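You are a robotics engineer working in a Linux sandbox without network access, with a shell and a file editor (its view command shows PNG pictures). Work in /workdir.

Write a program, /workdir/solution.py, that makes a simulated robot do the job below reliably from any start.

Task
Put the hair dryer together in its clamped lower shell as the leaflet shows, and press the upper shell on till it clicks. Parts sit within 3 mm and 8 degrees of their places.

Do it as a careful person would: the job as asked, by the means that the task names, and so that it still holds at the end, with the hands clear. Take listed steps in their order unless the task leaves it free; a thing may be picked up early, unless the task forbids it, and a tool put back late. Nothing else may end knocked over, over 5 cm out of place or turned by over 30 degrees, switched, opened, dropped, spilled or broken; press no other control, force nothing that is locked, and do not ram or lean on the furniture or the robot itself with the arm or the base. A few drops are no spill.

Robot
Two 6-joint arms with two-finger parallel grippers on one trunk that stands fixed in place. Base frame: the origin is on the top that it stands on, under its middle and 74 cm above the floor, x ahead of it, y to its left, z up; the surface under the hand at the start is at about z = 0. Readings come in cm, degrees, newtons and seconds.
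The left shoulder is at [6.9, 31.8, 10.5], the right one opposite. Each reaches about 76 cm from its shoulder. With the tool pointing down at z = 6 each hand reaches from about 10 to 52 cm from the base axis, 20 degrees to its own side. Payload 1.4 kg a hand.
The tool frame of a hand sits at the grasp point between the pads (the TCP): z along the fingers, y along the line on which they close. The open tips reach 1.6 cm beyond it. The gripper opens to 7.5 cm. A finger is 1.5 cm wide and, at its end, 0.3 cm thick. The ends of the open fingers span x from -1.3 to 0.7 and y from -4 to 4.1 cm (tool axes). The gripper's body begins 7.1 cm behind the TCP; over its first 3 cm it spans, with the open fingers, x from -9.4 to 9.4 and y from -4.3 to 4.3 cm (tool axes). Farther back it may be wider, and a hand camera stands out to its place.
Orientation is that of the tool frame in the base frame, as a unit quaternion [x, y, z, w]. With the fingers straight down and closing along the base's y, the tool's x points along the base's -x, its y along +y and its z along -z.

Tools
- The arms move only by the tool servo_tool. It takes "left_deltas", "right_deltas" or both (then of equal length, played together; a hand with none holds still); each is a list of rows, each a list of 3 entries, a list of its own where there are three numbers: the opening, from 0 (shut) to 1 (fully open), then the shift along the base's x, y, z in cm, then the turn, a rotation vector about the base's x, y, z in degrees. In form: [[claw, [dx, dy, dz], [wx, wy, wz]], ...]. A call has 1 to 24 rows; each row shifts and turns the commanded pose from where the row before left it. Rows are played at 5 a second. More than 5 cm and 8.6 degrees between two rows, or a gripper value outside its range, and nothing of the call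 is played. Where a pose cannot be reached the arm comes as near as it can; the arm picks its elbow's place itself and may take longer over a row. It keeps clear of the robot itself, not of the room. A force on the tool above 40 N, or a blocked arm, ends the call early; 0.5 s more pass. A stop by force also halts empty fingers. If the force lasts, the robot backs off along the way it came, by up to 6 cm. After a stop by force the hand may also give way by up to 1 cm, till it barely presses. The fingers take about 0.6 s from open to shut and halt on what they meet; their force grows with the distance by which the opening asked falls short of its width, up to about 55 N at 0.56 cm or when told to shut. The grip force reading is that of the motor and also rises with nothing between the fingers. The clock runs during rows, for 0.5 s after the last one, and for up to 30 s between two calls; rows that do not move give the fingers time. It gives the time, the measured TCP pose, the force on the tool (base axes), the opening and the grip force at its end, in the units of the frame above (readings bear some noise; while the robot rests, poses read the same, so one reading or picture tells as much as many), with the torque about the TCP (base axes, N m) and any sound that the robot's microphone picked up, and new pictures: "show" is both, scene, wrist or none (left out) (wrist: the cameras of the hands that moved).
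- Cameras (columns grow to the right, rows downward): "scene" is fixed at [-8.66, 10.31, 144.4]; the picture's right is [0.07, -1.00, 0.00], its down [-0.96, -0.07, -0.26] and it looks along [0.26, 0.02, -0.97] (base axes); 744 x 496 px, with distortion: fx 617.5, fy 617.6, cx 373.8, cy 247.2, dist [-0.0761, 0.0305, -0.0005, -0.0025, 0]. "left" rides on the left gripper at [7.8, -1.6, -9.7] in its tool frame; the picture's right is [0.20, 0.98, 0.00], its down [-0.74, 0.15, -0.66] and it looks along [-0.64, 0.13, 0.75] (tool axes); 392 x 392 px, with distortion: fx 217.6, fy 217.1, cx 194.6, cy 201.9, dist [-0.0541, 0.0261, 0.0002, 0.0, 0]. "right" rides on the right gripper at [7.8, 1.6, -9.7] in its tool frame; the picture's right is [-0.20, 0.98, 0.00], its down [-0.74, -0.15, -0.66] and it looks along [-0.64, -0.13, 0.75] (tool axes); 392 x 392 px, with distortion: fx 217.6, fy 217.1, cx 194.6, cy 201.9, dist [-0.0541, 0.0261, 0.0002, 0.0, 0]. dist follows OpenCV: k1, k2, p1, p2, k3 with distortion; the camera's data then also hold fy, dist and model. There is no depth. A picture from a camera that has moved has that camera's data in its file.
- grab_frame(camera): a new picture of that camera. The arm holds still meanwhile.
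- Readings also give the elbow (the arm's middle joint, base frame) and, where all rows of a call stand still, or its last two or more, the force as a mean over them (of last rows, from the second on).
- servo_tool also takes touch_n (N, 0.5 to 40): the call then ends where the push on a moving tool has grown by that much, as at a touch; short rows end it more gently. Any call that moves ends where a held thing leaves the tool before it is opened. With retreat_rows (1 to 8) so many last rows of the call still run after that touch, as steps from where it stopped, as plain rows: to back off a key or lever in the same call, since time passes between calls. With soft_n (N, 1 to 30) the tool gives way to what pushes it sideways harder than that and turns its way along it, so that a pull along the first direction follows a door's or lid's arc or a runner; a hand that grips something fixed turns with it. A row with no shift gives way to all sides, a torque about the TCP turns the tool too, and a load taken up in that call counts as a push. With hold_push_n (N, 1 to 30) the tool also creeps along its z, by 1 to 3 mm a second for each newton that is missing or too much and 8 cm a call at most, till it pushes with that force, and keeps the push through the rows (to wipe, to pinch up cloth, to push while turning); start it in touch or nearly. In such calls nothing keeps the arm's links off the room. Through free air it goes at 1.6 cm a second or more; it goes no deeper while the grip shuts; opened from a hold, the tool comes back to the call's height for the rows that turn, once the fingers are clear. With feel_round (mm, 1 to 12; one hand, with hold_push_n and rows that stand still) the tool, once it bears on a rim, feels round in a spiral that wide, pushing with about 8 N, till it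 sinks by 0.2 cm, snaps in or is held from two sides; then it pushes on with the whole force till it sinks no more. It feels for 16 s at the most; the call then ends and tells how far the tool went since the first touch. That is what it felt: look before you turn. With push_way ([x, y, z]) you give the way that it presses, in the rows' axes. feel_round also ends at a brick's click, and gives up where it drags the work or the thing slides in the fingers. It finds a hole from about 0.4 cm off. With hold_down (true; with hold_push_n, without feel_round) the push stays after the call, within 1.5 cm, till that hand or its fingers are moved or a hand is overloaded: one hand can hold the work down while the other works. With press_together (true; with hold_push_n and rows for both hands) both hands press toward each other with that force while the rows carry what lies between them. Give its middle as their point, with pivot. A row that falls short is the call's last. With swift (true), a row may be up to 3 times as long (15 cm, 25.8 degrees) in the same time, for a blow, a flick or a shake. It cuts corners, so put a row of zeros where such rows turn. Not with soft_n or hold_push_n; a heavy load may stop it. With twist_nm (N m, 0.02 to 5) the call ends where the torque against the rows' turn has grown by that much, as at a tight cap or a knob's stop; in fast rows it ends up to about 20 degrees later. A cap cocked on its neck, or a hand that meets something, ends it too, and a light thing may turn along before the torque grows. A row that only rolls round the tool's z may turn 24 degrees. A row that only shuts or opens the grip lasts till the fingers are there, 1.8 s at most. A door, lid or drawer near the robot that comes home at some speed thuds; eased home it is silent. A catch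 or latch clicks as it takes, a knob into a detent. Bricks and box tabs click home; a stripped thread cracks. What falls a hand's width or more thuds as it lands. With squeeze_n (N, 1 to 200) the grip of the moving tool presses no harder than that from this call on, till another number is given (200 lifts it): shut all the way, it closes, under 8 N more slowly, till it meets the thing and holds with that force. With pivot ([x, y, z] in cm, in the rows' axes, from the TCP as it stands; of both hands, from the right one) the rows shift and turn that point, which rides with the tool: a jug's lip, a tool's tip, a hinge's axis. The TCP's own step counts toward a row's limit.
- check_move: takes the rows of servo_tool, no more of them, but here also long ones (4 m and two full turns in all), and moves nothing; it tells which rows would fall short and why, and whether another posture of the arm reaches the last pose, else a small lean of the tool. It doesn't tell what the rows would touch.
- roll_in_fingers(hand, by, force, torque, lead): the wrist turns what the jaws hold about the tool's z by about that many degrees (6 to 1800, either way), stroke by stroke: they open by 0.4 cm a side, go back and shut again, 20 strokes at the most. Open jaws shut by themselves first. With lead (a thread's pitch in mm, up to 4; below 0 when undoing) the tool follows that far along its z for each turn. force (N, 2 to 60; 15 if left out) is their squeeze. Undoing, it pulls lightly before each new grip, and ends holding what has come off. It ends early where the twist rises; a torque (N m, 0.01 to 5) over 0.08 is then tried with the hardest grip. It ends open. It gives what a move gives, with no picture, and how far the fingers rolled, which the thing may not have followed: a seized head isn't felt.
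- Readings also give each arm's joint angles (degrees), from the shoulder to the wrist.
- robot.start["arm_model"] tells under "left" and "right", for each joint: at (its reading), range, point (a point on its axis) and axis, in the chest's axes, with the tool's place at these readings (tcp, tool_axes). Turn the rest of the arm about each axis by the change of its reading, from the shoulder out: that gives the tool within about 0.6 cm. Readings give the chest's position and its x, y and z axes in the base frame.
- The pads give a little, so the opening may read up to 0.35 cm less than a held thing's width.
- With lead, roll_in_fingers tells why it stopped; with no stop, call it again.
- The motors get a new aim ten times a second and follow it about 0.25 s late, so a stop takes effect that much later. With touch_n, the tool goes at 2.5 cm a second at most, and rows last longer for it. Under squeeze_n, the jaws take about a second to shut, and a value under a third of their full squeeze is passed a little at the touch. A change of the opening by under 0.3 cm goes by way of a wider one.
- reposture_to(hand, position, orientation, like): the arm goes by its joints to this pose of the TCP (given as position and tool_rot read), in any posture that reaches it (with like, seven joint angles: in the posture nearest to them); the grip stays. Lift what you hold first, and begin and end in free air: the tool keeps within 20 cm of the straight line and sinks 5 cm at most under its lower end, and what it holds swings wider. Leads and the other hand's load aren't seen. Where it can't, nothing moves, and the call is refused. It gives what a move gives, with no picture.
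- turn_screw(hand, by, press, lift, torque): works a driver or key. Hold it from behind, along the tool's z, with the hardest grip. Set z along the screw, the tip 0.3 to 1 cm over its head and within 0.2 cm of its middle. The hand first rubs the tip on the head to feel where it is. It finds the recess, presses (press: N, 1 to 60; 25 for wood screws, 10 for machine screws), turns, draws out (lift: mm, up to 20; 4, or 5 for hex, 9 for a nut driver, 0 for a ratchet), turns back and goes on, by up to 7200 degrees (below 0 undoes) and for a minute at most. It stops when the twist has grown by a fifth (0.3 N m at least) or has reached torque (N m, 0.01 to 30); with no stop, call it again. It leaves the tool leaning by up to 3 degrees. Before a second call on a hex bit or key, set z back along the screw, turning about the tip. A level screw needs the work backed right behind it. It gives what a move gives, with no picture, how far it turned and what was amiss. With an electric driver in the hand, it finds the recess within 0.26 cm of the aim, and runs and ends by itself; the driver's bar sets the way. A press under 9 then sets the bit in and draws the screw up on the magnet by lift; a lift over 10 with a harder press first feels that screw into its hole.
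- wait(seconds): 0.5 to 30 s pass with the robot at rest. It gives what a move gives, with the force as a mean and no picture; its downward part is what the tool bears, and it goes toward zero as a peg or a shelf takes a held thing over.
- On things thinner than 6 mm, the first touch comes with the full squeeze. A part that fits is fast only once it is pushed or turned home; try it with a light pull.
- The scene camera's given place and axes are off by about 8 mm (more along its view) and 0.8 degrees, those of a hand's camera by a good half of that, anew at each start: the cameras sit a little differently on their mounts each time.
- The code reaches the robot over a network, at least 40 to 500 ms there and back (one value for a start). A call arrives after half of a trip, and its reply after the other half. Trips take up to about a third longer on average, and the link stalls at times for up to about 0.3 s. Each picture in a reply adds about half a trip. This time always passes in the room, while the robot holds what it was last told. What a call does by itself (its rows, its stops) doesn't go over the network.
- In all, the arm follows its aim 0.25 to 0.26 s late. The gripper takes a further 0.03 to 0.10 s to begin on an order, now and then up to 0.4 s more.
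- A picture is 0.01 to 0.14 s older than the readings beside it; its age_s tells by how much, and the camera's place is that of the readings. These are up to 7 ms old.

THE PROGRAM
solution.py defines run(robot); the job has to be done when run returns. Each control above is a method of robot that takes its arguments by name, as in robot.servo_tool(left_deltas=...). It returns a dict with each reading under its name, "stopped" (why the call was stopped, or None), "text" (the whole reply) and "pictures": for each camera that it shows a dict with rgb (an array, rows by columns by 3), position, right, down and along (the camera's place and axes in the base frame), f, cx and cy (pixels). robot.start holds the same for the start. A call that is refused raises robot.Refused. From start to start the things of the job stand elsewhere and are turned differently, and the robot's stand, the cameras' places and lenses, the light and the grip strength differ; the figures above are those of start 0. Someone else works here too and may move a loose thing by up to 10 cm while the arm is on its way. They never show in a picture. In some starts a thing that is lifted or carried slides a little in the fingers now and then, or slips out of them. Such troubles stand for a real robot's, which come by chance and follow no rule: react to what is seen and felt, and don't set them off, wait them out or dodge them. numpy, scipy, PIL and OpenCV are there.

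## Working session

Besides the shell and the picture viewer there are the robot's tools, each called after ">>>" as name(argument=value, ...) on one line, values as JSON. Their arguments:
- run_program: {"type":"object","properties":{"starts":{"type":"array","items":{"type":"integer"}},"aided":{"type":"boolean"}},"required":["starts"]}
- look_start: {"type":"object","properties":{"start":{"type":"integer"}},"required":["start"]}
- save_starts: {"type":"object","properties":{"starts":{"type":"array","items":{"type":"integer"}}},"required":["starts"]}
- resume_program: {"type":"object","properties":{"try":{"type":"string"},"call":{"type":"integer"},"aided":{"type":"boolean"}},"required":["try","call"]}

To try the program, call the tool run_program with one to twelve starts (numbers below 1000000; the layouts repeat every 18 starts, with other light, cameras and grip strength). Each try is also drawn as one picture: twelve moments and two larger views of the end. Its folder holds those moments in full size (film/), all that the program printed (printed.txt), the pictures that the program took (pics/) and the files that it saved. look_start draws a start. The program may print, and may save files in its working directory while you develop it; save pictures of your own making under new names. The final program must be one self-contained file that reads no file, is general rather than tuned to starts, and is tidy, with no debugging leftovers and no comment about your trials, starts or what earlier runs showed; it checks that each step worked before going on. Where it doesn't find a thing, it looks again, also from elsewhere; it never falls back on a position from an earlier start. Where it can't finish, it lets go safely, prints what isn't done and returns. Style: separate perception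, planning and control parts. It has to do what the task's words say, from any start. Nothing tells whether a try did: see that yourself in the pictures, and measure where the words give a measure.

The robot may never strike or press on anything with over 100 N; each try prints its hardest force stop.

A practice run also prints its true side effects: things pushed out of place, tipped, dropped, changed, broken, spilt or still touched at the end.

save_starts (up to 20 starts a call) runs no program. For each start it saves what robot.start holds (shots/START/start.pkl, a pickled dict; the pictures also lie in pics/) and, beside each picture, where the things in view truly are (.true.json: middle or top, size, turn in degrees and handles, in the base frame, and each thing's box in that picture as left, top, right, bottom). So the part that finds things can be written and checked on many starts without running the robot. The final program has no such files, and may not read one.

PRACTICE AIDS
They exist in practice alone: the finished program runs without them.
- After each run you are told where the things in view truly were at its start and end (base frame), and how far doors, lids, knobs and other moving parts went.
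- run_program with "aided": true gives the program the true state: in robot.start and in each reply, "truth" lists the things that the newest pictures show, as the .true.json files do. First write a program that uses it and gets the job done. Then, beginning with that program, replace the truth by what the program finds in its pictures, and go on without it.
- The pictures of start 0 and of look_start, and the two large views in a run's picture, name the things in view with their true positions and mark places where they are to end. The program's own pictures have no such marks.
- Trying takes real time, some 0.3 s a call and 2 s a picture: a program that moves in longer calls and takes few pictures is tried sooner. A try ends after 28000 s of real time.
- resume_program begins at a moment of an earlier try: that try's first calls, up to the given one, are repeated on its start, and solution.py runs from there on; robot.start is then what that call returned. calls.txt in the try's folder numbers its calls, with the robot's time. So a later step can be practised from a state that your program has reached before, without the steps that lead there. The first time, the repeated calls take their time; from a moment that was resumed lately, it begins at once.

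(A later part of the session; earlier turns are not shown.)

```bash
cd /workdir && cat solution.py | head -5 && ls runs | tail -4 && for r in runs/041_start135 runs/041_start4; do echo "== $r"; grep -E "ROUTE|FALSE|PICK|PUT_|INSERT|SETBACK|IN PLACE|track .* (heater|fan)" $r/log.txt | sed -n '/FALSE/,$p' | sed 's/ at \[[^]]*\]//; s/ truth .*centre.:/ truth/; s/, .size.*//' | cut -c1-175; done
```

```text
import sys; sys.path[:0] = ['/workdir/dev', '/workdir/dev/v']
import sol_202534 as S, trace_
def run(robot): trace_.drive(S, robot, 'high', [(0,1.35),(1,1.2)])
039_start135
040_start136
041_start135
041_start4
== runs/041_start135
[35] FALSE BELIEF
[35] ROUTE heater coil left lean1 w5.4 to [32. 11.] 0.1 (0s)
[35] INSERT left heater coil lower shell  t None
[37]   track 37 heater coil q0.60 c0.71 e0.19 n591 d[ 0.02  0.52 -0.54 15.96 -0.12  0.35] y91 err [-0.07  0.24  0.59] y3 (t10) loc [-0.59 -0.06 -0.71  0.37 16.26 -0.26]
[44]   track 44 heater coil FAIL y90 err [0.11 0.33 0.51] y3 (t25) loc [-0.59 -0.06 -0.71  0.36 16.31 -0.24]
[118]   track 118 heater coil FAIL y90 err [0.08 0.19 0.47] y2 (t23) loc [-0.59 -0.06 -0.71  0.36 16.31 -0.24]
[194]   track 194 heater coil FAIL y90 err [0.1  0.12 0.45] y2 (t22) loc [-0.59 -0.06 -0.71  0.35 16.3  -0.24]
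[263]   track 263 heater coil q0.99 c0.66 e0.54 n659 d[-0.04 -0.14 -0.01  1.1   1.04 -0.57] y89 err [ 0.45 -0.12  0.25] y-1 (t22)
[263] IN PLACE? heater coil False [ 0.03 -0.42  0.18] [0.44 1.12] truth [32.4, 10.5, 5.1]
[263] ROUTE heater coil left lean0 w5.4 to [32. 10.] 0.3 (0s)
[263] PICK left heater coil   t None
[267]   track 267 heater coil q0.78 c0.72 e0.30 n498 d[-0.   -0.01 -0.07  0.75  0.06  0.11] y89 err [ 0.47 -0.15  0.19] y-1 (t22)
[269]   track 269 heater coil q0.80 c0.74 e0.31 n518 d[ 0.01 -0.01 -0.05  0.68  0.1   0.05] y89 err [ 0.48 -0.17  0.14] y-1 (t22)
[276]   track 276 heater coil q0.77 c0.71 e0.30 n590 d[-0.01 -0.07 -0.    0.45 -0.09  0.02] y89 err [ 0.01 -0.09  0.08] y-1 (t22) loc [-0.21 -0.01 -0.15 -0.08  0.15 -0.01]
[276] ROUTE heater coil left lean0 w5.4 to [32. 10.] 0.1 (0s)
[276] INSERT left heater coil lower shell  t None
[278]   track 278 heater coil q0.76 c0.70 e0.30 n590 d[ 0.   -0.   -0.01  0.07 -0.11  0.04] y90 err [ 0.07 -0.21  0.1 ] y-0 (t9) loc [-0.21 -0.02 -0.14 -0.19  0.21 -0.05]
[285]   track 285 heater coil q0.79 c0.72 e0.31 n590 d[ 0.   -0.   -0.    0.03 -0.1   0.04] y90 err [-0.01 -0.18  0.09] y-0 (t9) loc [-0.22 -0.02 -0.13 -0.3   0.24 -0.09]
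[301]   track 301 heater coil q0.92 c0.68 e0.45 n517 d[ 0.22 -0.01  0.    0.51  0.77  0.  ] y90 err [ 0.28 -0.18  0.12] y-0 (t9)
[301] IN PLACE? heater coil True [ 0.02 -0.22  0.05] [0.22 0.62] truth [32.4, 10.5, 5.1]
[306]   track 306 fan motor q0.81 c0.69 e0.44 n210 d[-0.24 -0.15  0.06 -0.06 -2.14 -0.66] y-174 err [-0.15  0.11  0.05] y-0 (t0)
[306] ROUTE fan motor left lean10 w4.0 to [41. 10.] 1.4 (0s)
[307] PICK left fan motor   t 430.4
[314]   track 314 fan motor q1.30 c0.88 e0.88 n95 d[-0.   -0.12  0.54 -1.99 -0.26 -0.64] y-175 err [-0.21  0.08  0.35] y-1 (t0) ev13.7
[319]   track 319 fan motor q1.20 c0.78 e0.85 n102 d[ 0.06 -0.04  0.03 -0.68 -0.68  0.29] y-175 err [-0.19  0.09  0.27] y-1 (t0) ev17.8
[325]   track 325 fan motor q1.13 c0.82 e0.72 n87 d[-0.09 -0.06  0.09 -0.38  0.55 -0.28] y-175 err [-0.17  0.1   0.18] y-0 (t1) ev21.6 loc [-0.07  0.02  0.1  -0.41 -0.48  0.12
[325] FALSE BELIEF
[325] ROUTE fan motor left lean10 w4.0 to [41. 10.] 0.4 (0s)
[325] INSERT left fan motor lower shell  t None
[329]   track 329 fan motor q1.21 c0.93 e0.72 n95 d[ 0.01 -0.26 -0.96 -1.83  0.04 -0.15] y89 err [0.03 0.08 0.21] y-1 (t14) ev22.2 loc [-0.12  0.   -0.13 -0.46  1.35  0.27]
[336]   track 336 fan motor q1.21 c0.93 e0.73 n95 d[ 0.   -0.01 -0.01  0.33  0.05 -0.04] y90 err [0.03 0.03 0.2 ] y-0 (t15) ev22.8 loc [-0.09 -0.   -0.12 -0.54  1.02  0.3 ]
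[349]   track 349 fan motor q1.30 c0.97 e0.82 n85 d[-0.02 -0.05  0.03  0.43 -0.04 -0.26] y90 err [-0.03  0.02  0.06] y0 (t13) ev23.7
[349] IN PLACE? fan motor True [-0.06 -0.02  0.12] [0.1  0.79] truth [39.9, 10.5, 5.2]
== runs/041_start4
[38] FALSE BELIEF
[38] ROUTE heater coil left lean11 w5.4 to [40. 28.] 0.3 (0s)
[38] INSERT left heater coil lower shell  t None
[40]   track 40 heater coil q0.83 c0.65 e0.38 n545 d[ 0.18 -0.01 -1.11  0.27 -5.38  0.06] y0 err [-0.87  0.03  0.18] y3 (t19) loc [ 0.22 -0.12 -0.13  0.29 -4.34 -0.44]
[48]   track 48 heater coil q0.84 c0.68 e0.38 n557 d[-0.02  0.   -0.03  0.17  2.64 -0.  ] y-0 err [-0.93 -0.05  0.07] y3 (t25) loc [ 0.08 -0.13 -0.08  0.15 -1.72 -0.42]
[98]   track 98 heater coil q0.75 c0.60 e0.34 n458 d[-0.03  0.03  0.04  1.47  0.51  0.47] y1 err [-0.77 -0.05  0.04] y1 (t26)
[98] IN PLACE? heater coil True [0.08 0.12 0.18] [0.2  1.94] truth [40.5, 27.7, 5.3]
[102]   track 102 fan motor q1.02 c0.72 e0.67 n154 d[-0.03 -0.13  0.05  2.24 -0.2  -0.26] y-86 err [-0.9   0.12  0.04] y-0 (t0)
[102] ROUTE fan motor left lean10 w4.0 to [10. 59.] > left lean10 w4.0 to [40. 19.] 2.3 (0s)
[102] PICK left fan motor   t None
[106]   track 106 fan motor q0.89 c0.73 e0.51 n101 d[ 0.07 -0.   -0.01 -0.86 -0.07  0.04] y-86 err [-0.85  0.08  0.03] y-0 (t0) ev14.0
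[109]   track 109 fan motor q0.83 c0.70 e0.45 n112 d[ 0.    0.01 -0.    0.28  0.08  0.02] y-86 err [-0.85  0.08  0.03] y0 (t0) ev18.1
[113]   track 113 fan motor q0.92 c0.68 e0.57 n93 d[-0.03  0.09  0.02  0.86  0.26 -0.35] y-86 err [-0.9   0.11 -0.02] y-1 (t1) ev22.0 loc [-0.01  0.01  0.08 -0.19 -0.97  0.32]
[113] FALSE BELIEF
[113] ROUTE fan motor left lean9 w4.0 to [10. 59.] > left lean10 w4.0 to [40. 19.] 2.3 (0s)
[113] PUT_DOWN left fan motor  t None
[115]   track 115 fan motor FAIL y0 err [-0.81  0.14  1.44] y0 (t8) ev22.0 loc [-0.01  0.01 -1.12 -0.19 -0.97  0.32]
[137]   track 137 fan motor FAIL y-0 err [-0.68 -0.12  0.82] y-0 (t8) ev22.0
[141]   track 139 fan motor q0.86 c0.77 e0.44 n162 d[ 0.25  0.15  0.06  0.66 -3.62 -0.53] y-0 err [-0.9   0.13  0.05] y-0 (t8)
[141] ROUTE fan motor left lean10 w4.0 to [40. 19.] 0.2 (0s)
[141] PICK left fan motor   t None
[147]   track 147 fan motor q0.91 c0.71 e0.54 n103 d[ 0.17 -0.01  0.07 -0.1   3.32 -0.18] y-1 err [-0.82  0.09  0.07] y-1 (t8) ev13.7
[150]   track 150 fan motor q0.93 c0.70 e0.57 n114 d[-0.01  0.    0.01 -0.12  0.04 -0.06] y-1 err [-0.82  0.09  0.07] y-1 (t8) ev17.3
[155]   track 155 fan motor q0.86 c0.56 e0.61 n105 d[-0.03 -0.01  0.11 -0.27  0.17 -0.27] y-1 err [-0.78  0.06  0.28] y-1 (t8) ev20.6 loc [ 0.03  0.01 -0.28  0.3   0.11  0.21]
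[155] ROUTE fan motor left lean10 w4.0 to [40. 19.] 0.1 (0s)
[155] INSERT left fan motor lower shell  t None
[158]   track 158 fan motor q1.16 c0.81 e0.76 n118 d[-0.04 -0.01  0.03 -0.14  0.24 -0.04] y-0 err [-0.94 -0.31  0.07] y-1 (t8) ev21.8 loc [ 0.04  0.   -0.32  0.44  0.33  0.23]
[163]   track 163 fan motor q1.12 c0.78 e0.75 n118 d[-0.01 -0.01  0.02 -0.03 -0.   -0.02] y-0 err [-0.94 -0.29  0.04] y-1 (t7) ev22.7 loc [ 0.05 -0.   -0.34  0.47  0.32  0.24]
[187]   track 187 fan motor q1.28 c0.93 e0.81 n95 d[-0.03 -0.01  0.04 -0.28 -0.13  0.02] y-0 err [-1.07 -0.28  0.11] y-0 (t7) ev23.5
[187] IN PLACE? fan motor True [-0.12  0.01  0.1 ] [0.14 0.51] truth [40.5, 20.1, 5.1]
```

```bash
cd /workdir && ls && cat build.sh && cat dev/drivers.py && wc -l src/* && ls runs | tail -8
```

```text
build.sh
dev
pics
runs
shots
solution.py
src
start0
tmp
#!/bin/bash
# ./build.sh [driver]: concatenates src into dev/sol.py; solution.py is the plain program, or a dev wrapper around it
cd /workdir && cat src/*.py > dev/sol.py
if [ -z "$1" ]; then cp dev/sol.py solution.py; else
 n=sol_$(date +%H%M%S); mkdir -p dev/v; cp dev/sol.py dev/v/$n.py
 printf "import sys; sys.path[:0] = ['/workdir/dev', '/workdir/dev/v']\nimport $n as S, trace_\ndef run(robot): trace_.drive(S, robot, '$1', ${2:-None})\n" > solution.py
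fi
import numpy as np, pickle, time, functools
NAMES={'upper shell':'upper dryer shell'}
def instrument(S, tap):
    f=open('log.txt','w'); tr=open('tracks.pkl','wb'); st={'goal':None}
    def log(*a): print('[%d]'%tap.n,*a,file=f,flush=True)
    def wrap(cls,name):
        def deco(fn):
            old=getattr(cls,name); setattr(cls,name,lambda self,*a,**k: fn(old,self,*a,**k))
        return deco
    def yaw(T): return np.degrees(np.arctan2(T[1,0]-T[0,1],T[0,0]+T[1,1]))
    def vs(w,th):
        t=tap.truth.get(NAMES.get(th.name,th.name))
        if th not in w.known or th not in S.PARTS: return ''
        T=w.pose(th); s='at %s y%.0f'%(th.middle(T),yaw(T))
        if t: s+=' err %s y%.0f (t%s)'%(th.middle(T)-t['centre'],(yaw(T)-t['yaw']-90+90)%180-90,t['tilt'])
        if th in w.evidence: s+=' ev%.1f'%w.evidence[th]
        if w.holder(th): s+=' loc %s'%(S.untwist(w.belief.local(th.name)@S.inv(st.get('L',np.eye(4))))*[1,1,1,57.3,57.3,57.3])
        return s
    @wrap(S.World,'picture')
    def _(old,w,cam,data): p=old(w,cam,data); p.n=tap.n; return p
    @wrap(S.World,'track')
    def _(old,w,p,th,*a,**k):
        with w.at(p): T0=w.relation(p,th)(w.belief.x)
        fit=old(w,p,th,*a,**k)
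        with w.at(p): T1=w.relation(p,th)(w.belief.x)
        pickle.dump((p.n,p.camera,th.name,T0,T1,fit and fit.quality),tr); tr.flush()
        d=S.difference(p.pose@T0,p.pose@T1)
        log('  track',p.n,th.name,'q%.2f c%.2f e%.2f n%d d%s'%(fit.quality,fit.colours,fit.edges,fit.size,d) if fit else 'FAIL',vs(w,th)); return fit
    @wrap(S.World,'recognise')
    def _(old,w,th,pics,*a):
        t=time.process_time(); q=old(w,th,pics,*a); log('recognise',th.name,[p.n for p in pics],'q%.2f'%q,vs(w,th),'%.0fs'%(time.process_time()-t))
        for p in pics[-3:] if a else []:
            if q:
                with w.at(p): T1=w.relation(p,th)(w.belief.x)
                pickle.dump((p.n,p.camera,th.name,T1,T1,q),tr)
        return q
    @wrap(S.Router,'next_step')
    def _(old,r):
        t0=time.process_time(); out=old(r); cost,steps=r.chain()
        log('ROUTE',r.part.name,'NONE' if out is None else ' > '.join('%s lean%.0f w%.1f to %s'%(r.moves[m][0],180-S.tilt_of(r.places[t]@r.moves[m][1].T),r.moves[m][1].width,r.places[t][:2,3].round()) for m,o,t in steps)+' %.1f (%.0fs)'%(cost,time.process_time()-t0)); return out
    @wrap(S.Arm,'send')
    def _(old,arm,*a,**k):
        try: return old(arm,*a,**k)
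        finally:
            if st['goal'] is not None: log('     ',st['what'],S.difference(st['goal'],arm.tool),'F',np.round(arm.reply[arm.hand+'_force'],1),'o',arm.reply[arm.hand+'_opening'])
    for name in ('settle','line_up','push','lower','wriggle'):
        @wrap(S.Arm,name)
        def _(old,arm,goal,*a,name=name,**k):
            st['goal'],st['what']=goal,name
            try: return old(arm,goal,*a,**k)
            finally: st['goal']=None
    @wrap(S.Arm,'set_opening')
    def _(old,arm,o,**k): old(arm,o,**k); log('opening',arm.hand,'%.2f ->'%o,arm.reply[arm.hand+'_opening'],'grip',arm.reply[arm.hand+'_grasp_force'])
    for name in ('pick','put_down','insert','find','press','recover','survey','check_inside'):
        if hasattr(S.Assembly,name):
            @wrap(S.Assembly,name)
            def _(old,job,*a,name=name,**k):
                if name=='pick': st['L']=S.inv(a[2])@job.world.pose(a[1])
                log(name.upper(),*[getattr(x,'name',getattr(x,'hand','')) for x in a],'t',tap.last.get('t'))
                try: return old(job,*a,**k)
                except S.Setback as e: log('SETBACK',e); raise
    @wrap(S.Assembly,'in_place')
    def _(old,job,part):
        ok=old(job,part); T=job.world.in_dryer(part)
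        if S.length(T[:3,3]-part.seat[:3,3])<3: log('IN PLACE?',part.name,ok,T[:3,3]-part.seat[:3,3],np.round(part.misfit(T),2),'truth',tap.truth.get(NAMES.get(part.name,part.name)))
        return ok
    return log
def job(S, tap, arg):
    log=instrument(S,tap); job=S.Assembly(tap)
    if arg is None: return job.run()
    job.prepare()
    for k in arg:
        try: job.fit(S.PARTS[k]) if k<10 else job.close()
        except S.Setback as e:
            print('GAVE UP',e)
            if any(job.world.held(h) for h in S.HANDS): break
    print('fitted',[p.name[:6] for p in job.fitted])
    job.withdraw()
def dither(S, tap, arg):
    job=S.Assembly(tap); w=job.world; rng=np.random.default_rng(1); hand='left'; arm=job.arms[hand]
    w.survey.append(w.picture('scene', tap.start['pictures']['scene'])); w.map_room()
    for h in S.HANDS: job.park(h)
    A=np.array([.45,.8,.6,.7,.45,.5])
    def wave(amp,n,rep): return np.repeat([amp*(1-k/n)*(-1)**k for k in range(n)],rep)
    modes={'plain':None,'1.3/6/1':wave(1.3,6,1),'2/8/1':wave(2,8,1),'1.2/6/2':wave(1.2,6,2)}
    res={m:[] for m in modes}
    w.survey.append(job.scene()); w.study_survey(); base=S.shift(38,22,13.5)@S.ry(-12)@S.DOWN
    arm.travel(S.joint_angles(hand,base))
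    for trial in range(9):
        for m,wv in modes.items():
            goal=S.stepped(base,rng.uniform(-1,1,6)*[2,3,1,2,2,4]); arm.bias*=.5
            arm.glide(S.shift(z=1.5)@goal); arm.glide(goal); E=[S.difference(goal,arm.tool)]
            for k in range(4):
                if wv is None: arm.correct(goal); arm.send([arm.command_for(goal)])
                else:
                    if k: arm.correct(goal)
                    else: arm.bias*=1
                    c=arm.command_for(goal); q=S.joint_angles(hand,c)
                    arm.send(list(S.tool_pose(hand,q+np.outer(wv,A*[1,1,-1,1,1,1])))+[c])
                E.append(S.difference(goal,arm.tool))
            res[m].append(E)
    for m,E in res.items():
        E=np.array(E); print(m); 
        for k in range(5): print('   ',k,'rms',np.sqrt((E[:,k]**2).mean(0)).round(3).tolist())
def drop(S, tap, arg):
    """lets go of some parts on their way, to practise finding them again"""
    log=instrument(S,tap); job=S.Assembly(tap); job.PATIENCE=4
    fit,drops=arg; rng=np.random.default_rng(int(abs(tap.start['pictures']['scene']['position'][0])*1e4))
    left={S.PARTS[k]:int(rng.integers(4,24)) for k in drops}; old=S.Arm.send
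    def send(arm,commands,**k):
        part=arm.world.held(arm.hand); commands=list(commands)
        if part not in left: return old(arm,commands,**k)
        if left[part]>len(commands): left[part]-=len(commands); return old(arm,commands,**k)
        n=left.pop(part); old(arm,commands[:n],**k)
        log('LET GO',part.name,'at',part.middle(arm.world.pose(part)))
        c=min(1,(arm.world.opening[arm.hand]+1)/7.5); z=[0,0,0]
        arm.reply=tap.servo_tool(**{arm.hand+'_deltas':[[c,z,z]]*3+[[0,z,z]]*2},show='none'); arm.world.read(arm.reply)
        raise S.Setback('let go')
    S.Arm.send=send
    job.prepare()
    for k in fit:
        try: job.fit(S.PARTS[k]) if k<10 else job.close()
        except S.Setback as e:
            print('GAVE UP',e)
            if any(job.world.held(h) for h in S.HANDS): break
    print('fitted',[p.name[:6] for p in job.fitted])
    job.withdraw()
def roll(S, tap, arg):
    """lets go of the sleeve till it lies rolled"""
    log=instrument(S,tap); job=S.Assembly(tap); job.PATIENCE=7; part=S.PARTS[9]
    rng=np.random.default_rng(3); st={'left':int(rng.integers(8,14)),'drops':0}; old=S.Arm.send
    def send(arm,commands,**k):
        commands=list(commands)
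        if abs(tap.truth.get('cord sleeve',{}).get('tilt',0))>45: st['drops']=9
        if arm.world.held(arm.hand) is not part or st['drops']>3: return old(arm,commands,**k)
        if st['left']>len(commands): st['left']-=len(commands); return old(arm,commands,**k)
        old(arm,commands[:st['left']],**k); st['left']=int(rng.integers(8,14)); st['drops']+=1
        log('LET GO',part.name,'at',part.middle(arm.world.pose(part)))
        c=min(1,(arm.world.opening[arm.hand]+1)/7.5); z=[0,0,0]
        arm.reply=tap.servo_tool(**{arm.hand+'_deltas':[[c,z,z]]*3+[[0,z,z]]*2},show='none'); arm.world.read(arm.reply)
        raise S.Setback('let go')
    S.Arm.send=send
    job.prepare()
    try: job.fit(part)
    except S.Setback as e: print('GAVE UP',e)
    print('fitted',[p.name[:6] for p in job.fitted])
    job.withdraw()
def base(S, tap, arg):
    job=S.Assembly(tap); job.prepare(); w=job.world; job.park('right'); out=[]
    best=None
    q=S.aimed_postures(w,'left',S.BASE['right']-[0,0,3],w.rng.uniform(25,40,60000)); q=q[S.joint_room(q)>6]
    sp=S.Space(w,'left',other=S.PARK); q=q[:3000]; q=q[sp.gaps(q)>4]; eyes=S.camera_poses(w,'left',q)[:,:3,3]; print(len(q))
    k=np.argmin(eyes[:,2]+.3*S.length(eyes-S.BASE['right'])); print(eyes[k])
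    job.arms['left'].travel(q[k],7.5)
    for swing in (0,-45,-85,35):
        try: job.arms['right'].travel(S.PARK+[swing,10,-30,0,0,0])
        except S.Setback as e: print(e); continue
        p=tap.grab_frame(camera='left')['pictures']['left']; out.append((w.belief.camera('left'),w.belief.joints('right').copy(),p))
    pickle.dump(out,open('base.pkl','wb'))
    job.park('left'); job.park('right')
    arm=job.arms['right']
    for x in (16,15,14,13,12):
        for side,tilt in ((0,0),(180,0),(0,10),(0,-10),(180,10),(180,-10),(0,40),(0,-40),(180,40),(180,-40)):
            T=S.shift(x,-34.3,1.18)@S.rz(-96)@S.rz(side)@S.ry(tilt)@S.shift(0,0,.45+S.TIP)@S.DOWN; q=S.joint_angles('right',T)
            if S.joint_room(q)<3: continue
            path=S.tool_pose('right',np.linspace(w.belief.joints('right'),S.joint_angles('right',S.shift(z=4)@T),6)); poses=np.array([arm.command,*path[1:],T])
            rows=[[.4,s[:3].tolist(),s[3:].tolist()] for s in S.difference(poses[:-1],poses[1:])]
            try: txt=tap.check_move(right_deltas=rows)['text']
            except Exception as e: txt='EXC '+str(e)
            print(x,side,tilt,q.round(),'gap %.2f'%S.Space(w,'right',but=S.PARTS,other=S.PARK).gaps(q[None],2.16,.15)[0],txt[:230].replace('\n',' '))
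def selfmap(S, tap, arg):
    job=S.Assembly(tap); w=job.world; w.survey.append(w.picture('scene', tap.start['pictures']['scene'])); w.map_room()
    for h in S.HANDS: job.park(h)
    arm=job.arms['right']; rng=np.random.default_rng(0); out=[]
    while len(out)<450:
        r,az,z,yaw,pitch,side=rng.uniform([7,-20,1,-180,-55,-30],[16,20,8,180,55,30]); op=rng.choice([3,5.5])
        T=S.shift(6,-30)@S.rz(az)@S.shift(r,0,z)@S.rz(yaw)@S.ry(pitch)@S.rx(side)@S.shift(z=S.TIP)@S.DOWN; q=S.joint_angles('right',T)
        pre=S.shift(*S.apply(S.rz(az),[8,0,2]))@T; qp=S.joint_angles('right',pre)
        if S.joint_room(q)<3 or S.joint_room(qp)<3: continue
        c,rad=S.robot_balls('right',q,op); G=S.length(c[14:,None]-c[None,:9])-rad[14:,None]-rad[:9]
        if not -1.5<G.min()<2.5: continue
        path=S.tool_pose('right',np.linspace(w.belief.joints('right'),qp,5)); poses=np.array([arm.command,*path[1:],T])
        rows=[[float(op/7.5),s[:3].tolist(),s[3:].tolist()] for s in S.difference(poses[:-1],poses[1:])]
        try: txt=tap.check_move(right_deltas=rows)['text']
        except Exception as e: txt='EXC '+str(e)
        out.append((q,op,txt))
    pickle.dump(out,open('selfmap.pkl','wb'))
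def skew(S, tap, arg):
    """takes each part askew at first"""
    log=instrument(S,tap); job=S.Assembly(tap); old=S.grips_of; first=set()
    def grips_of(hand,part):
        grips=old(hand,part)
        if part not in first:
            for g in grips:
                if part.skew(g.T)>20: g.cost-=4.5
        return grips
    S.grips_of=grips_of
    oldpick=S.Assembly.pick
    def pick(self,arm,part,planned,width):
        first.add(part); log('SKEW',part.skew(S.inv(job.world.pose(part))@planned),width); return oldpick(self,arm,part,planned,width)
    S.Assembly.pick=pick
    job.prepare()
    for k in arg:
        try: job.fit(S.PARTS[k])
        except S.Setback as e: print('GAVE UP',e)
    print('fitted',[p.name[:6] for p in job.fitted])
    job.withdraw()
def high(S, tap, arg):
    """takes the first grip on each part farther out than the program believes"""
    log=instrument(S,tap); job=S.Assembly(tap); done=set(); old=S.Assembly.pick
    def pick(job,arm,part,planned,width):
        if part in done: return old(job,arm,part,planned,width)
        d=dict(arg)[S.PARTS.index(part)]
        old(job,arm,part,S.raised(planned,d),width); done.add(part); w=job.world
        w.put(part,S.shift(z=-d)@w.belief.local(part.name),[.05,.03,.05,.5,1,.5],arm.hand); log('FALSE BELIEF')
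    S.Assembly.pick=pick
    job.prepare()
    for k,_ in arg:
        try: job.fit(S.PARTS[k])
        except S.Setback as e: print('GAVE UP',e)
    print('fitted',[p.name[:6] for p in job.fitted]); job.withdraw()
   206 src/10_geometry.py
   403 src/20_shapes.py
   438 src/30_vision.py
   494 src/40_world.py
   398 src/50_planning.py
   176 src/60_arm.py
   439 src/70_job.py
  2554 total
035_start139
036_start135
037_start136
038_start136
039_start135
040_start136
041_start135
041_start4
```

```bash
cd /workdir && cat src/70_job*
```

```text
# ======================================================================================================================
# Control: the job
# ======================================================================================================================

class Assembly:
    TRIES = 40                                   # steps that one part may take
    PATIENCE = 6                                 # times that the same setback may come
    SQUEEZE = 35.
    MOVED = [1.5, 1.5, .1, 1, 1, 12]             # what may have happened to a part on the table ...
    SLIPPED = [.3, .01, .4, .1, 8, .1]           # ... in the fingers ...
    NUDGED = [.4, .4, .4, 5, 5, 5]               # ... and in the dryer

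    def __init__(self, robot):
        self.robot, self.world = robot, World(robot.start)
        self.arms = {hand: Arm(robot, self.world, hand) for hand in HANDS}
        self.fitted, self.oriented, self.trusted, self.failed, self.regrip = [], set(), None, [], False

    # ---- looking

    def park(self, hand):
        if abs(self.world.belief.joints(hand) - PARK).max() > 5:
            self.arms[hand].travel(PARK)

    def arm(self, hand):
        """An arm to work with, once the other is out of its way."""
        self.park(other_hand(hand))
        return self.arms[hand]

    def scene(self):
        return self.world.picture('scene', self.robot.grab_frame(camera='scene')['pictures']['scene'])

    def look(self, arm, anchor=None):
        """A picture from a hand, which also tells anew where the arm is against the fixture and the rack.
        The anchor is the one of them that has to be in it."""
        world, picture = self.world, arm.look()
        for thing in (LOWER_SHELL, RACK):
            if thing in world.known and world.best_pictures([picture], thing, world.pose(thing), .03):
                if not world.track(picture, thing) and thing is anchor:
                    world.belief.slacken(arm.hand, .7)
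                    world.track(picture, thing)
        return picture

    def prepare(self):
        """Find how the cameras sit on the hands, raise the arms and find the workplace."""
        world = self.world
        world.survey.append(world.picture('scene', self.robot.start['pictures']['scene']))
        world.map_room()
        for hand in HANDS:
            world.calibrate(world.picture(hand, self.robot.start['pictures'][hand]))
        for hand in HANDS:
            self.park(hand)
        world.survey.append(self.scene())
        world.study_survey()
        for _ in range(3):
            self.survey()
            if all(thing in world.known for thing in (LOWER_SHELL, RACK, LEAFLET)):
                break
        if LOWER_SHELL not in world.known:
            raise Setback('the lower shell was not found')
        self.take_stock(world.survey[::-1][:-1])

    def survey(self, count=3):
        """Look over the table with both hands."""
        world, pictures = self.world, []
        for hand in HANDS:
            for k, q in enumerate(survey_views(world, hand, count)):
                with suppress(Setback):
                    self.arm(hand).travel(q, (5., 2.6)[k % 2])
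                    pictures.append(self.arms[hand].look())
                    world.calibrate(pictures[-1])
                    for thing in (LOWER_SHELL, RACK, LEAFLET):
                        if thing in world.known and world.best_pictures(pictures[-1:], thing, world.pose(thing)):
                            world.track(pictures[-1], thing)
        world.survey += pictures
        world.study_survey()
        return pictures

    def take_stock(self, pictures):
        """Look for the parts whose places are not known, those that are plainest to see first."""
        for part in sorted(PARTS, key=lambda part: (part is not UPPER_SHELL, -part.clarity)):
            if part not in self.world.known and part not in self.fitted:
                self.world.recognise(part, pictures)

    def close_look(self, place, thing, earlier=()):
        """A picture of a place from near by, from another side than the earlier ones."""
        eyes = [picture.pose[:3, 3] for picture in earlier]
        views = [(*view, hand) for hand in HANDS
                 if (view := close_view(self.world, hand, place, thing.mesh.radius, [thing], eyes))]
        if not views:
            raise NoWay(f'no way to look at the {thing.name}')
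        _, q, hand = min(views, key=lambda view: view[0] + 2 * bool(earlier and view[2] != earlier[0].camera))
        self.arm(hand).travel(q, FULL_OPENING)
        return self.look(self.arms[hand])

    def inspect(self, part, place):
        """Find out how a part lies near that place, from two sides or more."""
        world = self.world
        hints = [world.pose(part)] if part in world.known else []
        earlier = hints if part in self.oriented else []
        hints = hints + [T for T in world.homes(part) if length(part.middle(T) - place) < 4]
        pictures = [self.close_look(place, part)]
        for enough in (np.inf, part.sure, World.GOOD + .05, World.GOOD + .05):
            quality = world.recognise(part, pictures, place, hints)
            settled = quality > enough and world.settle_direction(part, pictures, earlier)
            if settled:
                self.oriented.add(part)
            if settled or len(pictures) == 4 and quality > part.sure:
                self.check_neighbours(part, pictures)
                return True
            if len(pictures) == 4 or len(pictures) > 1 and not quality:
                return False
            place = part.middle(world.pose(part)) if quality else place
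            pictures.append(self.close_look(place, part, pictures))

    def confirm(self, part, picture):
        """Tell whether a part is where it has been left, looking from other sides if a picture leaves doubt."""
        pictures = [picture]
        while not self.world.bears_out(pictures[-1], part):
            if len(pictures) == 3:
                return False
            pictures.append(self.close_look(part.middle(self.world.pose(part)), part, pictures))
        return True

    def check_neighbours(self, part, pictures):
        """Bring the loose parts around a part up to date, so that the hand keeps clear of them."""
        world = self.world
        for other in PARTS:
            if other in world.known and other not in [part, *self.fitted, *DISC_PARTS]:
                T = world.pose(other)
                near = length(other.middle(T) - part.middle(world.pose(part))) < 10 + other.mesh.radius
                views = world.best_pictures(pictures, other, T)[:2] if near else []
                if views and not any([world.track(picture, other, self.MOVED) for picture in views]):
                    if not world.recognise(other, pictures, other.middle(T)):
                        world.put(other, T, self.MOVED)

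    def find(self, part):
        """Make sure of a loose part: where it was seen last, then wherever new pictures suggest."""
        world = self.world
        with suppress(NoWay):
            if part in world.known and self.inspect(part, part.middle(world.pose(part))):
                return
        for thorough in (False, True):
            world.forget(part)
            pictures = self.survey() if thorough else []
            for hand in HANDS:
                self.park(hand)
            pictures.append(self.scene())
            seen = [part.middle(world.pose(part))] if world.recognise(part, pictures) else []
            for place in seen or world.candidates(part, part.rests + part.props, pictures)[:1 + 2 * thorough]:
                with suppress(NoWay):
                    if self.inspect(part, place):
                        return
        world.forget(part)
        raise Setback(f'the {part.name} was not found')

    # ---- handling

    def above(self, hand, T):
        q = self.world.belief.joints_for(hand, raised(T, HOVER))
        if joint_room(q) < -1:
            raise Setback(f'the {hand} hand cannot reach there')
        return q

    def pick(self, arm, part, planned, width):
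        world, hand = self.world, arm.hand
        grip, opening = inv(world.pose(part)) @ planned, free_opening(world, hand, part, planned, width, .1)
        arm.travel(self.above(hand, planned), opening)
        for height, leeway in ((HOVER, self.MOVED), (1.6, None)):
            arm.settle(raised(world.pose(part) @ grip, height), .05 * height + .05)
            fit = world.track(self.look(arm), part, leeway)
            change = difference(planned, world.pose(part) @ grip)
            if leeway and not fit or length(change[:3]) > 2.5 or length(change[3:]) > 15:
                raise Setback(f'the {part.name} is not where it was')
        self.reach_round(arm, part, world.pose(part) @ grip, width, opening)
        self.grasp(arm, width, opening)
        felt, world.widths[hand] = part.as_felt(grip, width, world.opening[hand])
        if not self.holds(arm):
            self.let_go(arm, opening)
            raise Setback(f'the fingers did not close on the {part.name}')
        off = untwist(inv(arm.tool) @ world.pose(part) @ grip) * [1, 0, 1, 0, 1, 0]
        swivel = .5 + part.skew(felt) / 2
        world.put(part, twist(off) @ inv(felt), [.1, .03, .1, swivel, 2, swivel], hand)
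        self.regrip = False
        arm.glide(shift(z=HOVER) @ arm.tool, .5)
        self.check_hold(arm, part)

    def reach_round(self, arm, part, goal, width, opening):
        """Bring the open fingers to their grip. Where that is low, they go down till they touch."""
        underside = apply(self.world.pose(part), part.mesh.vertices)[:, 2].min()
        height = apply(goal, finger_balls(opening)[:, :3])[:, 2].min() - underside
        if width > SNUG and height < .9:
            arm.straddle(goal)
        else:
            if opening < width + 1.2 and abs(goal[2, 1]) < .1:
                arm.line_up(goal, .3, .06)
            if height > .3:
                return arm.settle(goal, .08, .12)
            arm.lower(goal, .07)
        arm.glide(arm.tool)

    def grasp(self, arm, width, opening):
        """Shut the fingers. Where they meet something wider than is due, try a little higher."""
        for retry in (True, True, False):
            arm.set_opening(0, squeeze_n=self.SQUEEZE)
            if not retry or self.world.opening[arm.hand] < width + .3:
                return
            arm.set_opening(opening)
            arm.settle(raised(arm.tool, .3), .08, .08)

    def holds(self, arm):
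        opening = self.world.opening[arm.hand]
        return -.36 < opening - self.world.widths[arm.hand] < .3 and opening > .1

    def check_hold(self, arm, part, anchor=None):
        """See that a part is still in the fingers. Tells whether a picture shows how it sits there."""
        if not self.holds(arm):
            raise Setback(f'the {part.name} slipped out')
        return bool(self.world.track(self.look(arm, anchor), part, self.SLIPPED))

    def let_go(self, arm, opening):
        """Stop pressing, open the fingers as far as there is room, and draw them up."""
        arm.glide(arm.tool)
        part = self.world.held(arm.hand)
        if part:
            self.world.belief.hand_over(part.name, None)
        arm.set_opening(opening)
        reached = self.world.opening[arm.hand]
        if reached < min(opening, FULL_OPENING) - .12:
            arm.set_opening(reached - .05)
        arm.glide(raised(arm.tool, HOVER), .5)

    def put_down(self, arm, part, place):
        world, floor = self.world, self.world.support(part.middle(place)[:2], 1.)[0]
        place = shift(z=floor) @ place

        def goal():
            return place @ inv(world.belief.local(part.name))
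        arm.travel(self.above(arm.hand, goal()))
        self.check_hold(arm, part)
        arm.settle(shift(z=1.6) @ goal(), .3, .4)
        arm.line_up(goal(), .9, .3)
        arm.lower(goal())
        world.touch_down(part, place[2, 3])
        self.let_go(arm, world.widths[arm.hand] + 1.2)
        world.belief.loosen(part.name, [.2, .2, .05, 1, 1, 3])
        if any(length((place - brink)[2, :3]) < .1 for brink in part.brinks):
            world.put(part, upright(world.pose(part), floor) @ part.rests[0], [.5, .5, .05, 1, 1, 8])
        self.trusted = part if world.track(self.look(arm), part, self.MOVED) else None

    def work_in(self, arm, goal):
        """Lower a part into its seat, wriggling where it catches. Gives the height that seems to be left."""
        for size in (0, .45, .65, .85):
            if size:
                arm.wriggle(goal, size)
            arm.lower(goal, .07, arm.FIRM if size else arm.TOUCH)
            if arm.height_over(goal) < .2:
                break
        return arm.height_over(goal) if length(difference(arm.tool, goal)[:2]) < .35 else np.inf

    def insert(self, arm, part, anchor, seat):
        """Set a part into the lower shell or the rack."""
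        world, entry = self.world, part.entry + .3 * (anchor is RACK)

        def goal():
            return world.pose(anchor) @ seat @ inv(world.belief.local(part.name))
        arm.travel(self.above(arm.hand, goal()))
        self.check_hold(arm, part, anchor)
        for allowed in (.3, .55 * part.entry, .55 * part.entry):
            arm.settle(shift(z=entry + 1.3) @ goal(), .2, .3)
            arm.line_up(goal(), entry + .8, .15)
            seen = self.check_hold(arm, part, anchor)
            arm.line_up(goal(), entry + .25, .05)
            if (left := self.work_in(arm, goal())) < allowed:
                break
            arm.glide(shift(z=entry + 2) @ goal())
            world.belief.loosen(part.name, np.multiply(self.SLIPPED, .25))
        else:
            self.regrip = not seen
            raise Setback(f'the {part.name} did not go in')
        self.let_go(arm, free_opening(world, arm.hand, part, goal(), world.widths[arm.hand], .3))
        world.belief.loosen(part.name, [.08, .08, .1, 1, 1, 1])
        self.trusted = part if left < .3 and self.confirm(part, self.look(arm)) else None

    def press(self, point):
        """Press on a point of the upper shell with shut fingers, harder and harder till it clicks."""
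        world = self.world
        hand, T = press_pose(world, point) or (None, None)
        if hand is None:
            raise Setback('no hand can press there')
        arm = self.arm(hand)
        arm.travel(self.above(hand, world.pose(LOWER_SHELL) @ T), 0.)
        self.look(arm, LOWER_SHELL)
        goal = world.pose(LOWER_SHELL) @ T
        arm.settle(shift(z=1.6) @ goal, .2, .3)
        arm.line_up(goal, .9, .15)
        arm.lower(goal)
        for depth in (1.4, 2.2, 3., 3.6):
            arm.push(goal, depth)
            if arm.clicked or arm.reply[f'{hand}_force'][2] > 25:
                break
        arm.glide(shift(z=HOVER) @ goal)
        world.track(self.look(arm), UPPER_SHELL, self.NUDGED)

    def in_place(self, part):
        distance, angle = part.misfit(self.world.in_dryer(part))
        return distance < .28 and angle < 7

    # ---- the job

    def advance(self, part):
        """Tell whether a part is in its place. If it is not, take it one step nearer."""
        world = self.world
        if not world.holder(part) and self.trusted is not part:
            self.find(part)
        if world.evidence.get(part, 0) < 0:
            world.turn_round(part)
        if not world.holder(part) and self.in_place(part):
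            return True
        self.trusted = None
        router = partial(Router, world, part, self.failed, regrip=self.regrip)
        step = router().next_step() or router(slack=.5).next_step()
        if step is None:
            raise Setback(f'no grip takes the {part.name} to its place')
        self.failed.append(step)
        self.carry_out(step, part)
        self.failed = self.failed[:-1] if world.holder(part) else []
        return False

    def carry_out(self, step, part):
        world, arm = self.world, self.arm(step.hand)
        if not world.holder(part):
            self.pick(arm, part, step.tool, step.width)
        elif step.anchor:
            seat = inv(world.pose(step.anchor)) @ step.tool @ world.belief.local(part.name)
            self.insert(arm, part, step.anchor, seat)
        else:
            self.put_down(arm, part, step.tool @ world.belief.local(part.name))

    def recover(self):
        """After a setback, see what the hands still hold, and take them out of the work."""
        world = self.world
        for arm in self.arms.values():
            with suppress(Setback):
                stopped = arm.reply.get('stopped')
                arm.send([arm.command] * 4)
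                if stopped:
                    arm.resync()
            part = world.held(arm.hand)
            if part and not self.holds(arm):
                T = world.pose(part)
                self.oriented.discard(part)
                world.put(part, shift(z=min(0, part.seat[2, 3] - T[2, 3])) @ T, self.MOVED)
            if not world.held(arm.hand):
                with suppress(Setback):
                    arm.draw_out()

    def fit(self, part):
        """Bring a part to its place."""
        self.trusted = part if part in DISC_PARTS and part in self.world.known else None
        self.failed, setbacks = [], []
        for _ in range(self.TRIES):
            try:
                if self.advance(part):
                    self.fitted.append(part)
                    return
            except Setback as setback:
                print(f'{part.name}: {setback}')
                self.recover()
                setbacks.append(str(setback))
                if setbacks.count(setbacks[-1]) == self.PATIENCE:
                    break
        raise Setback(f'the {part.name} could not be fitted')

    def check_inside(self):
        """Look at all that has been fitted. Gives the parts that are not in their places."""
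        world, doubted = self.world, list(self.fitted)
        for part in doubted:
            world.belief.loosen(part.name, [.05, .05, .05, 1, 1, 1])
        pictures = []
        while doubted and len(pictures) < 6:
            pictures.append(self.close_look(doubted[0].middle(world.pose(doubted[0])), doubted[0], pictures[-1:]))
            shown = [part for part in doubted if world.best_pictures(pictures[-1:], part, world.pose(part))]
            good = [part for part in shown if world.bears_out(pictures[-1], part) and self.in_place(part)]
            doubted = [part for part in doubted[1:] + doubted[:1] if part not in good]
        return [part for part in PARTS if part in doubted]

    def close(self):
        """Set the upper shell on and press it till it clicks."""
        for arm in self.arms.values():
            arm.clicked = False
        self.fit(UPPER_SHELL)
        for point in PRESS_POINTS:
            try:
                self.press(point)
            except Setback as setback:
                print(f'pressing: {setback}')
                self.recover()
            if any(arm.clicked for arm in self.arms.values()):
                return
        raise Setback('the upper shell did not click')

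    def give_up(self, arm, part):
        """Put a held part down at a free place, or else on what is below it."""
        world = self.world
        with suppress(Setback):
            if step := Router(world, part).way_down():
                self.carry_out(step, part)
        with suppress(Setback):
            if world.holder(part):
                arm.lower(shift(z=-apply(world.pose(part), part.mesh.vertices)[:, 2].min()) @ arm.tool)
                self.let_go(arm, world.widths[arm.hand] + 1.2)

    def withdraw(self):
        """Put down what is still held and take the hands clear."""
        for arm in self.arms.values():
            if part := self.world.held(arm.hand):
                self.give_up(arm, part)
            with suppress(Setback):
                self.park(arm.hand)

    def run(self):
        try:
            self.prepare()
            for part in PARTS[:-1]:
                self.fit(part)
            for part in self.check_inside():
                self.fitted.remove(part)
                self.fit(part)
            self.close()
            print('The hair dryer is assembled and its upper shell has clicked home.')
        except Setback as setback:
            missing = ', '.join(part.name for part in PARTS if part not in self.fitted) or 'none'
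            print(f'Not done: {setback}. Parts that are not in their places: {missing}.')
        self.withdraw()


def run(robot):
    Assembly(robot).run()
```

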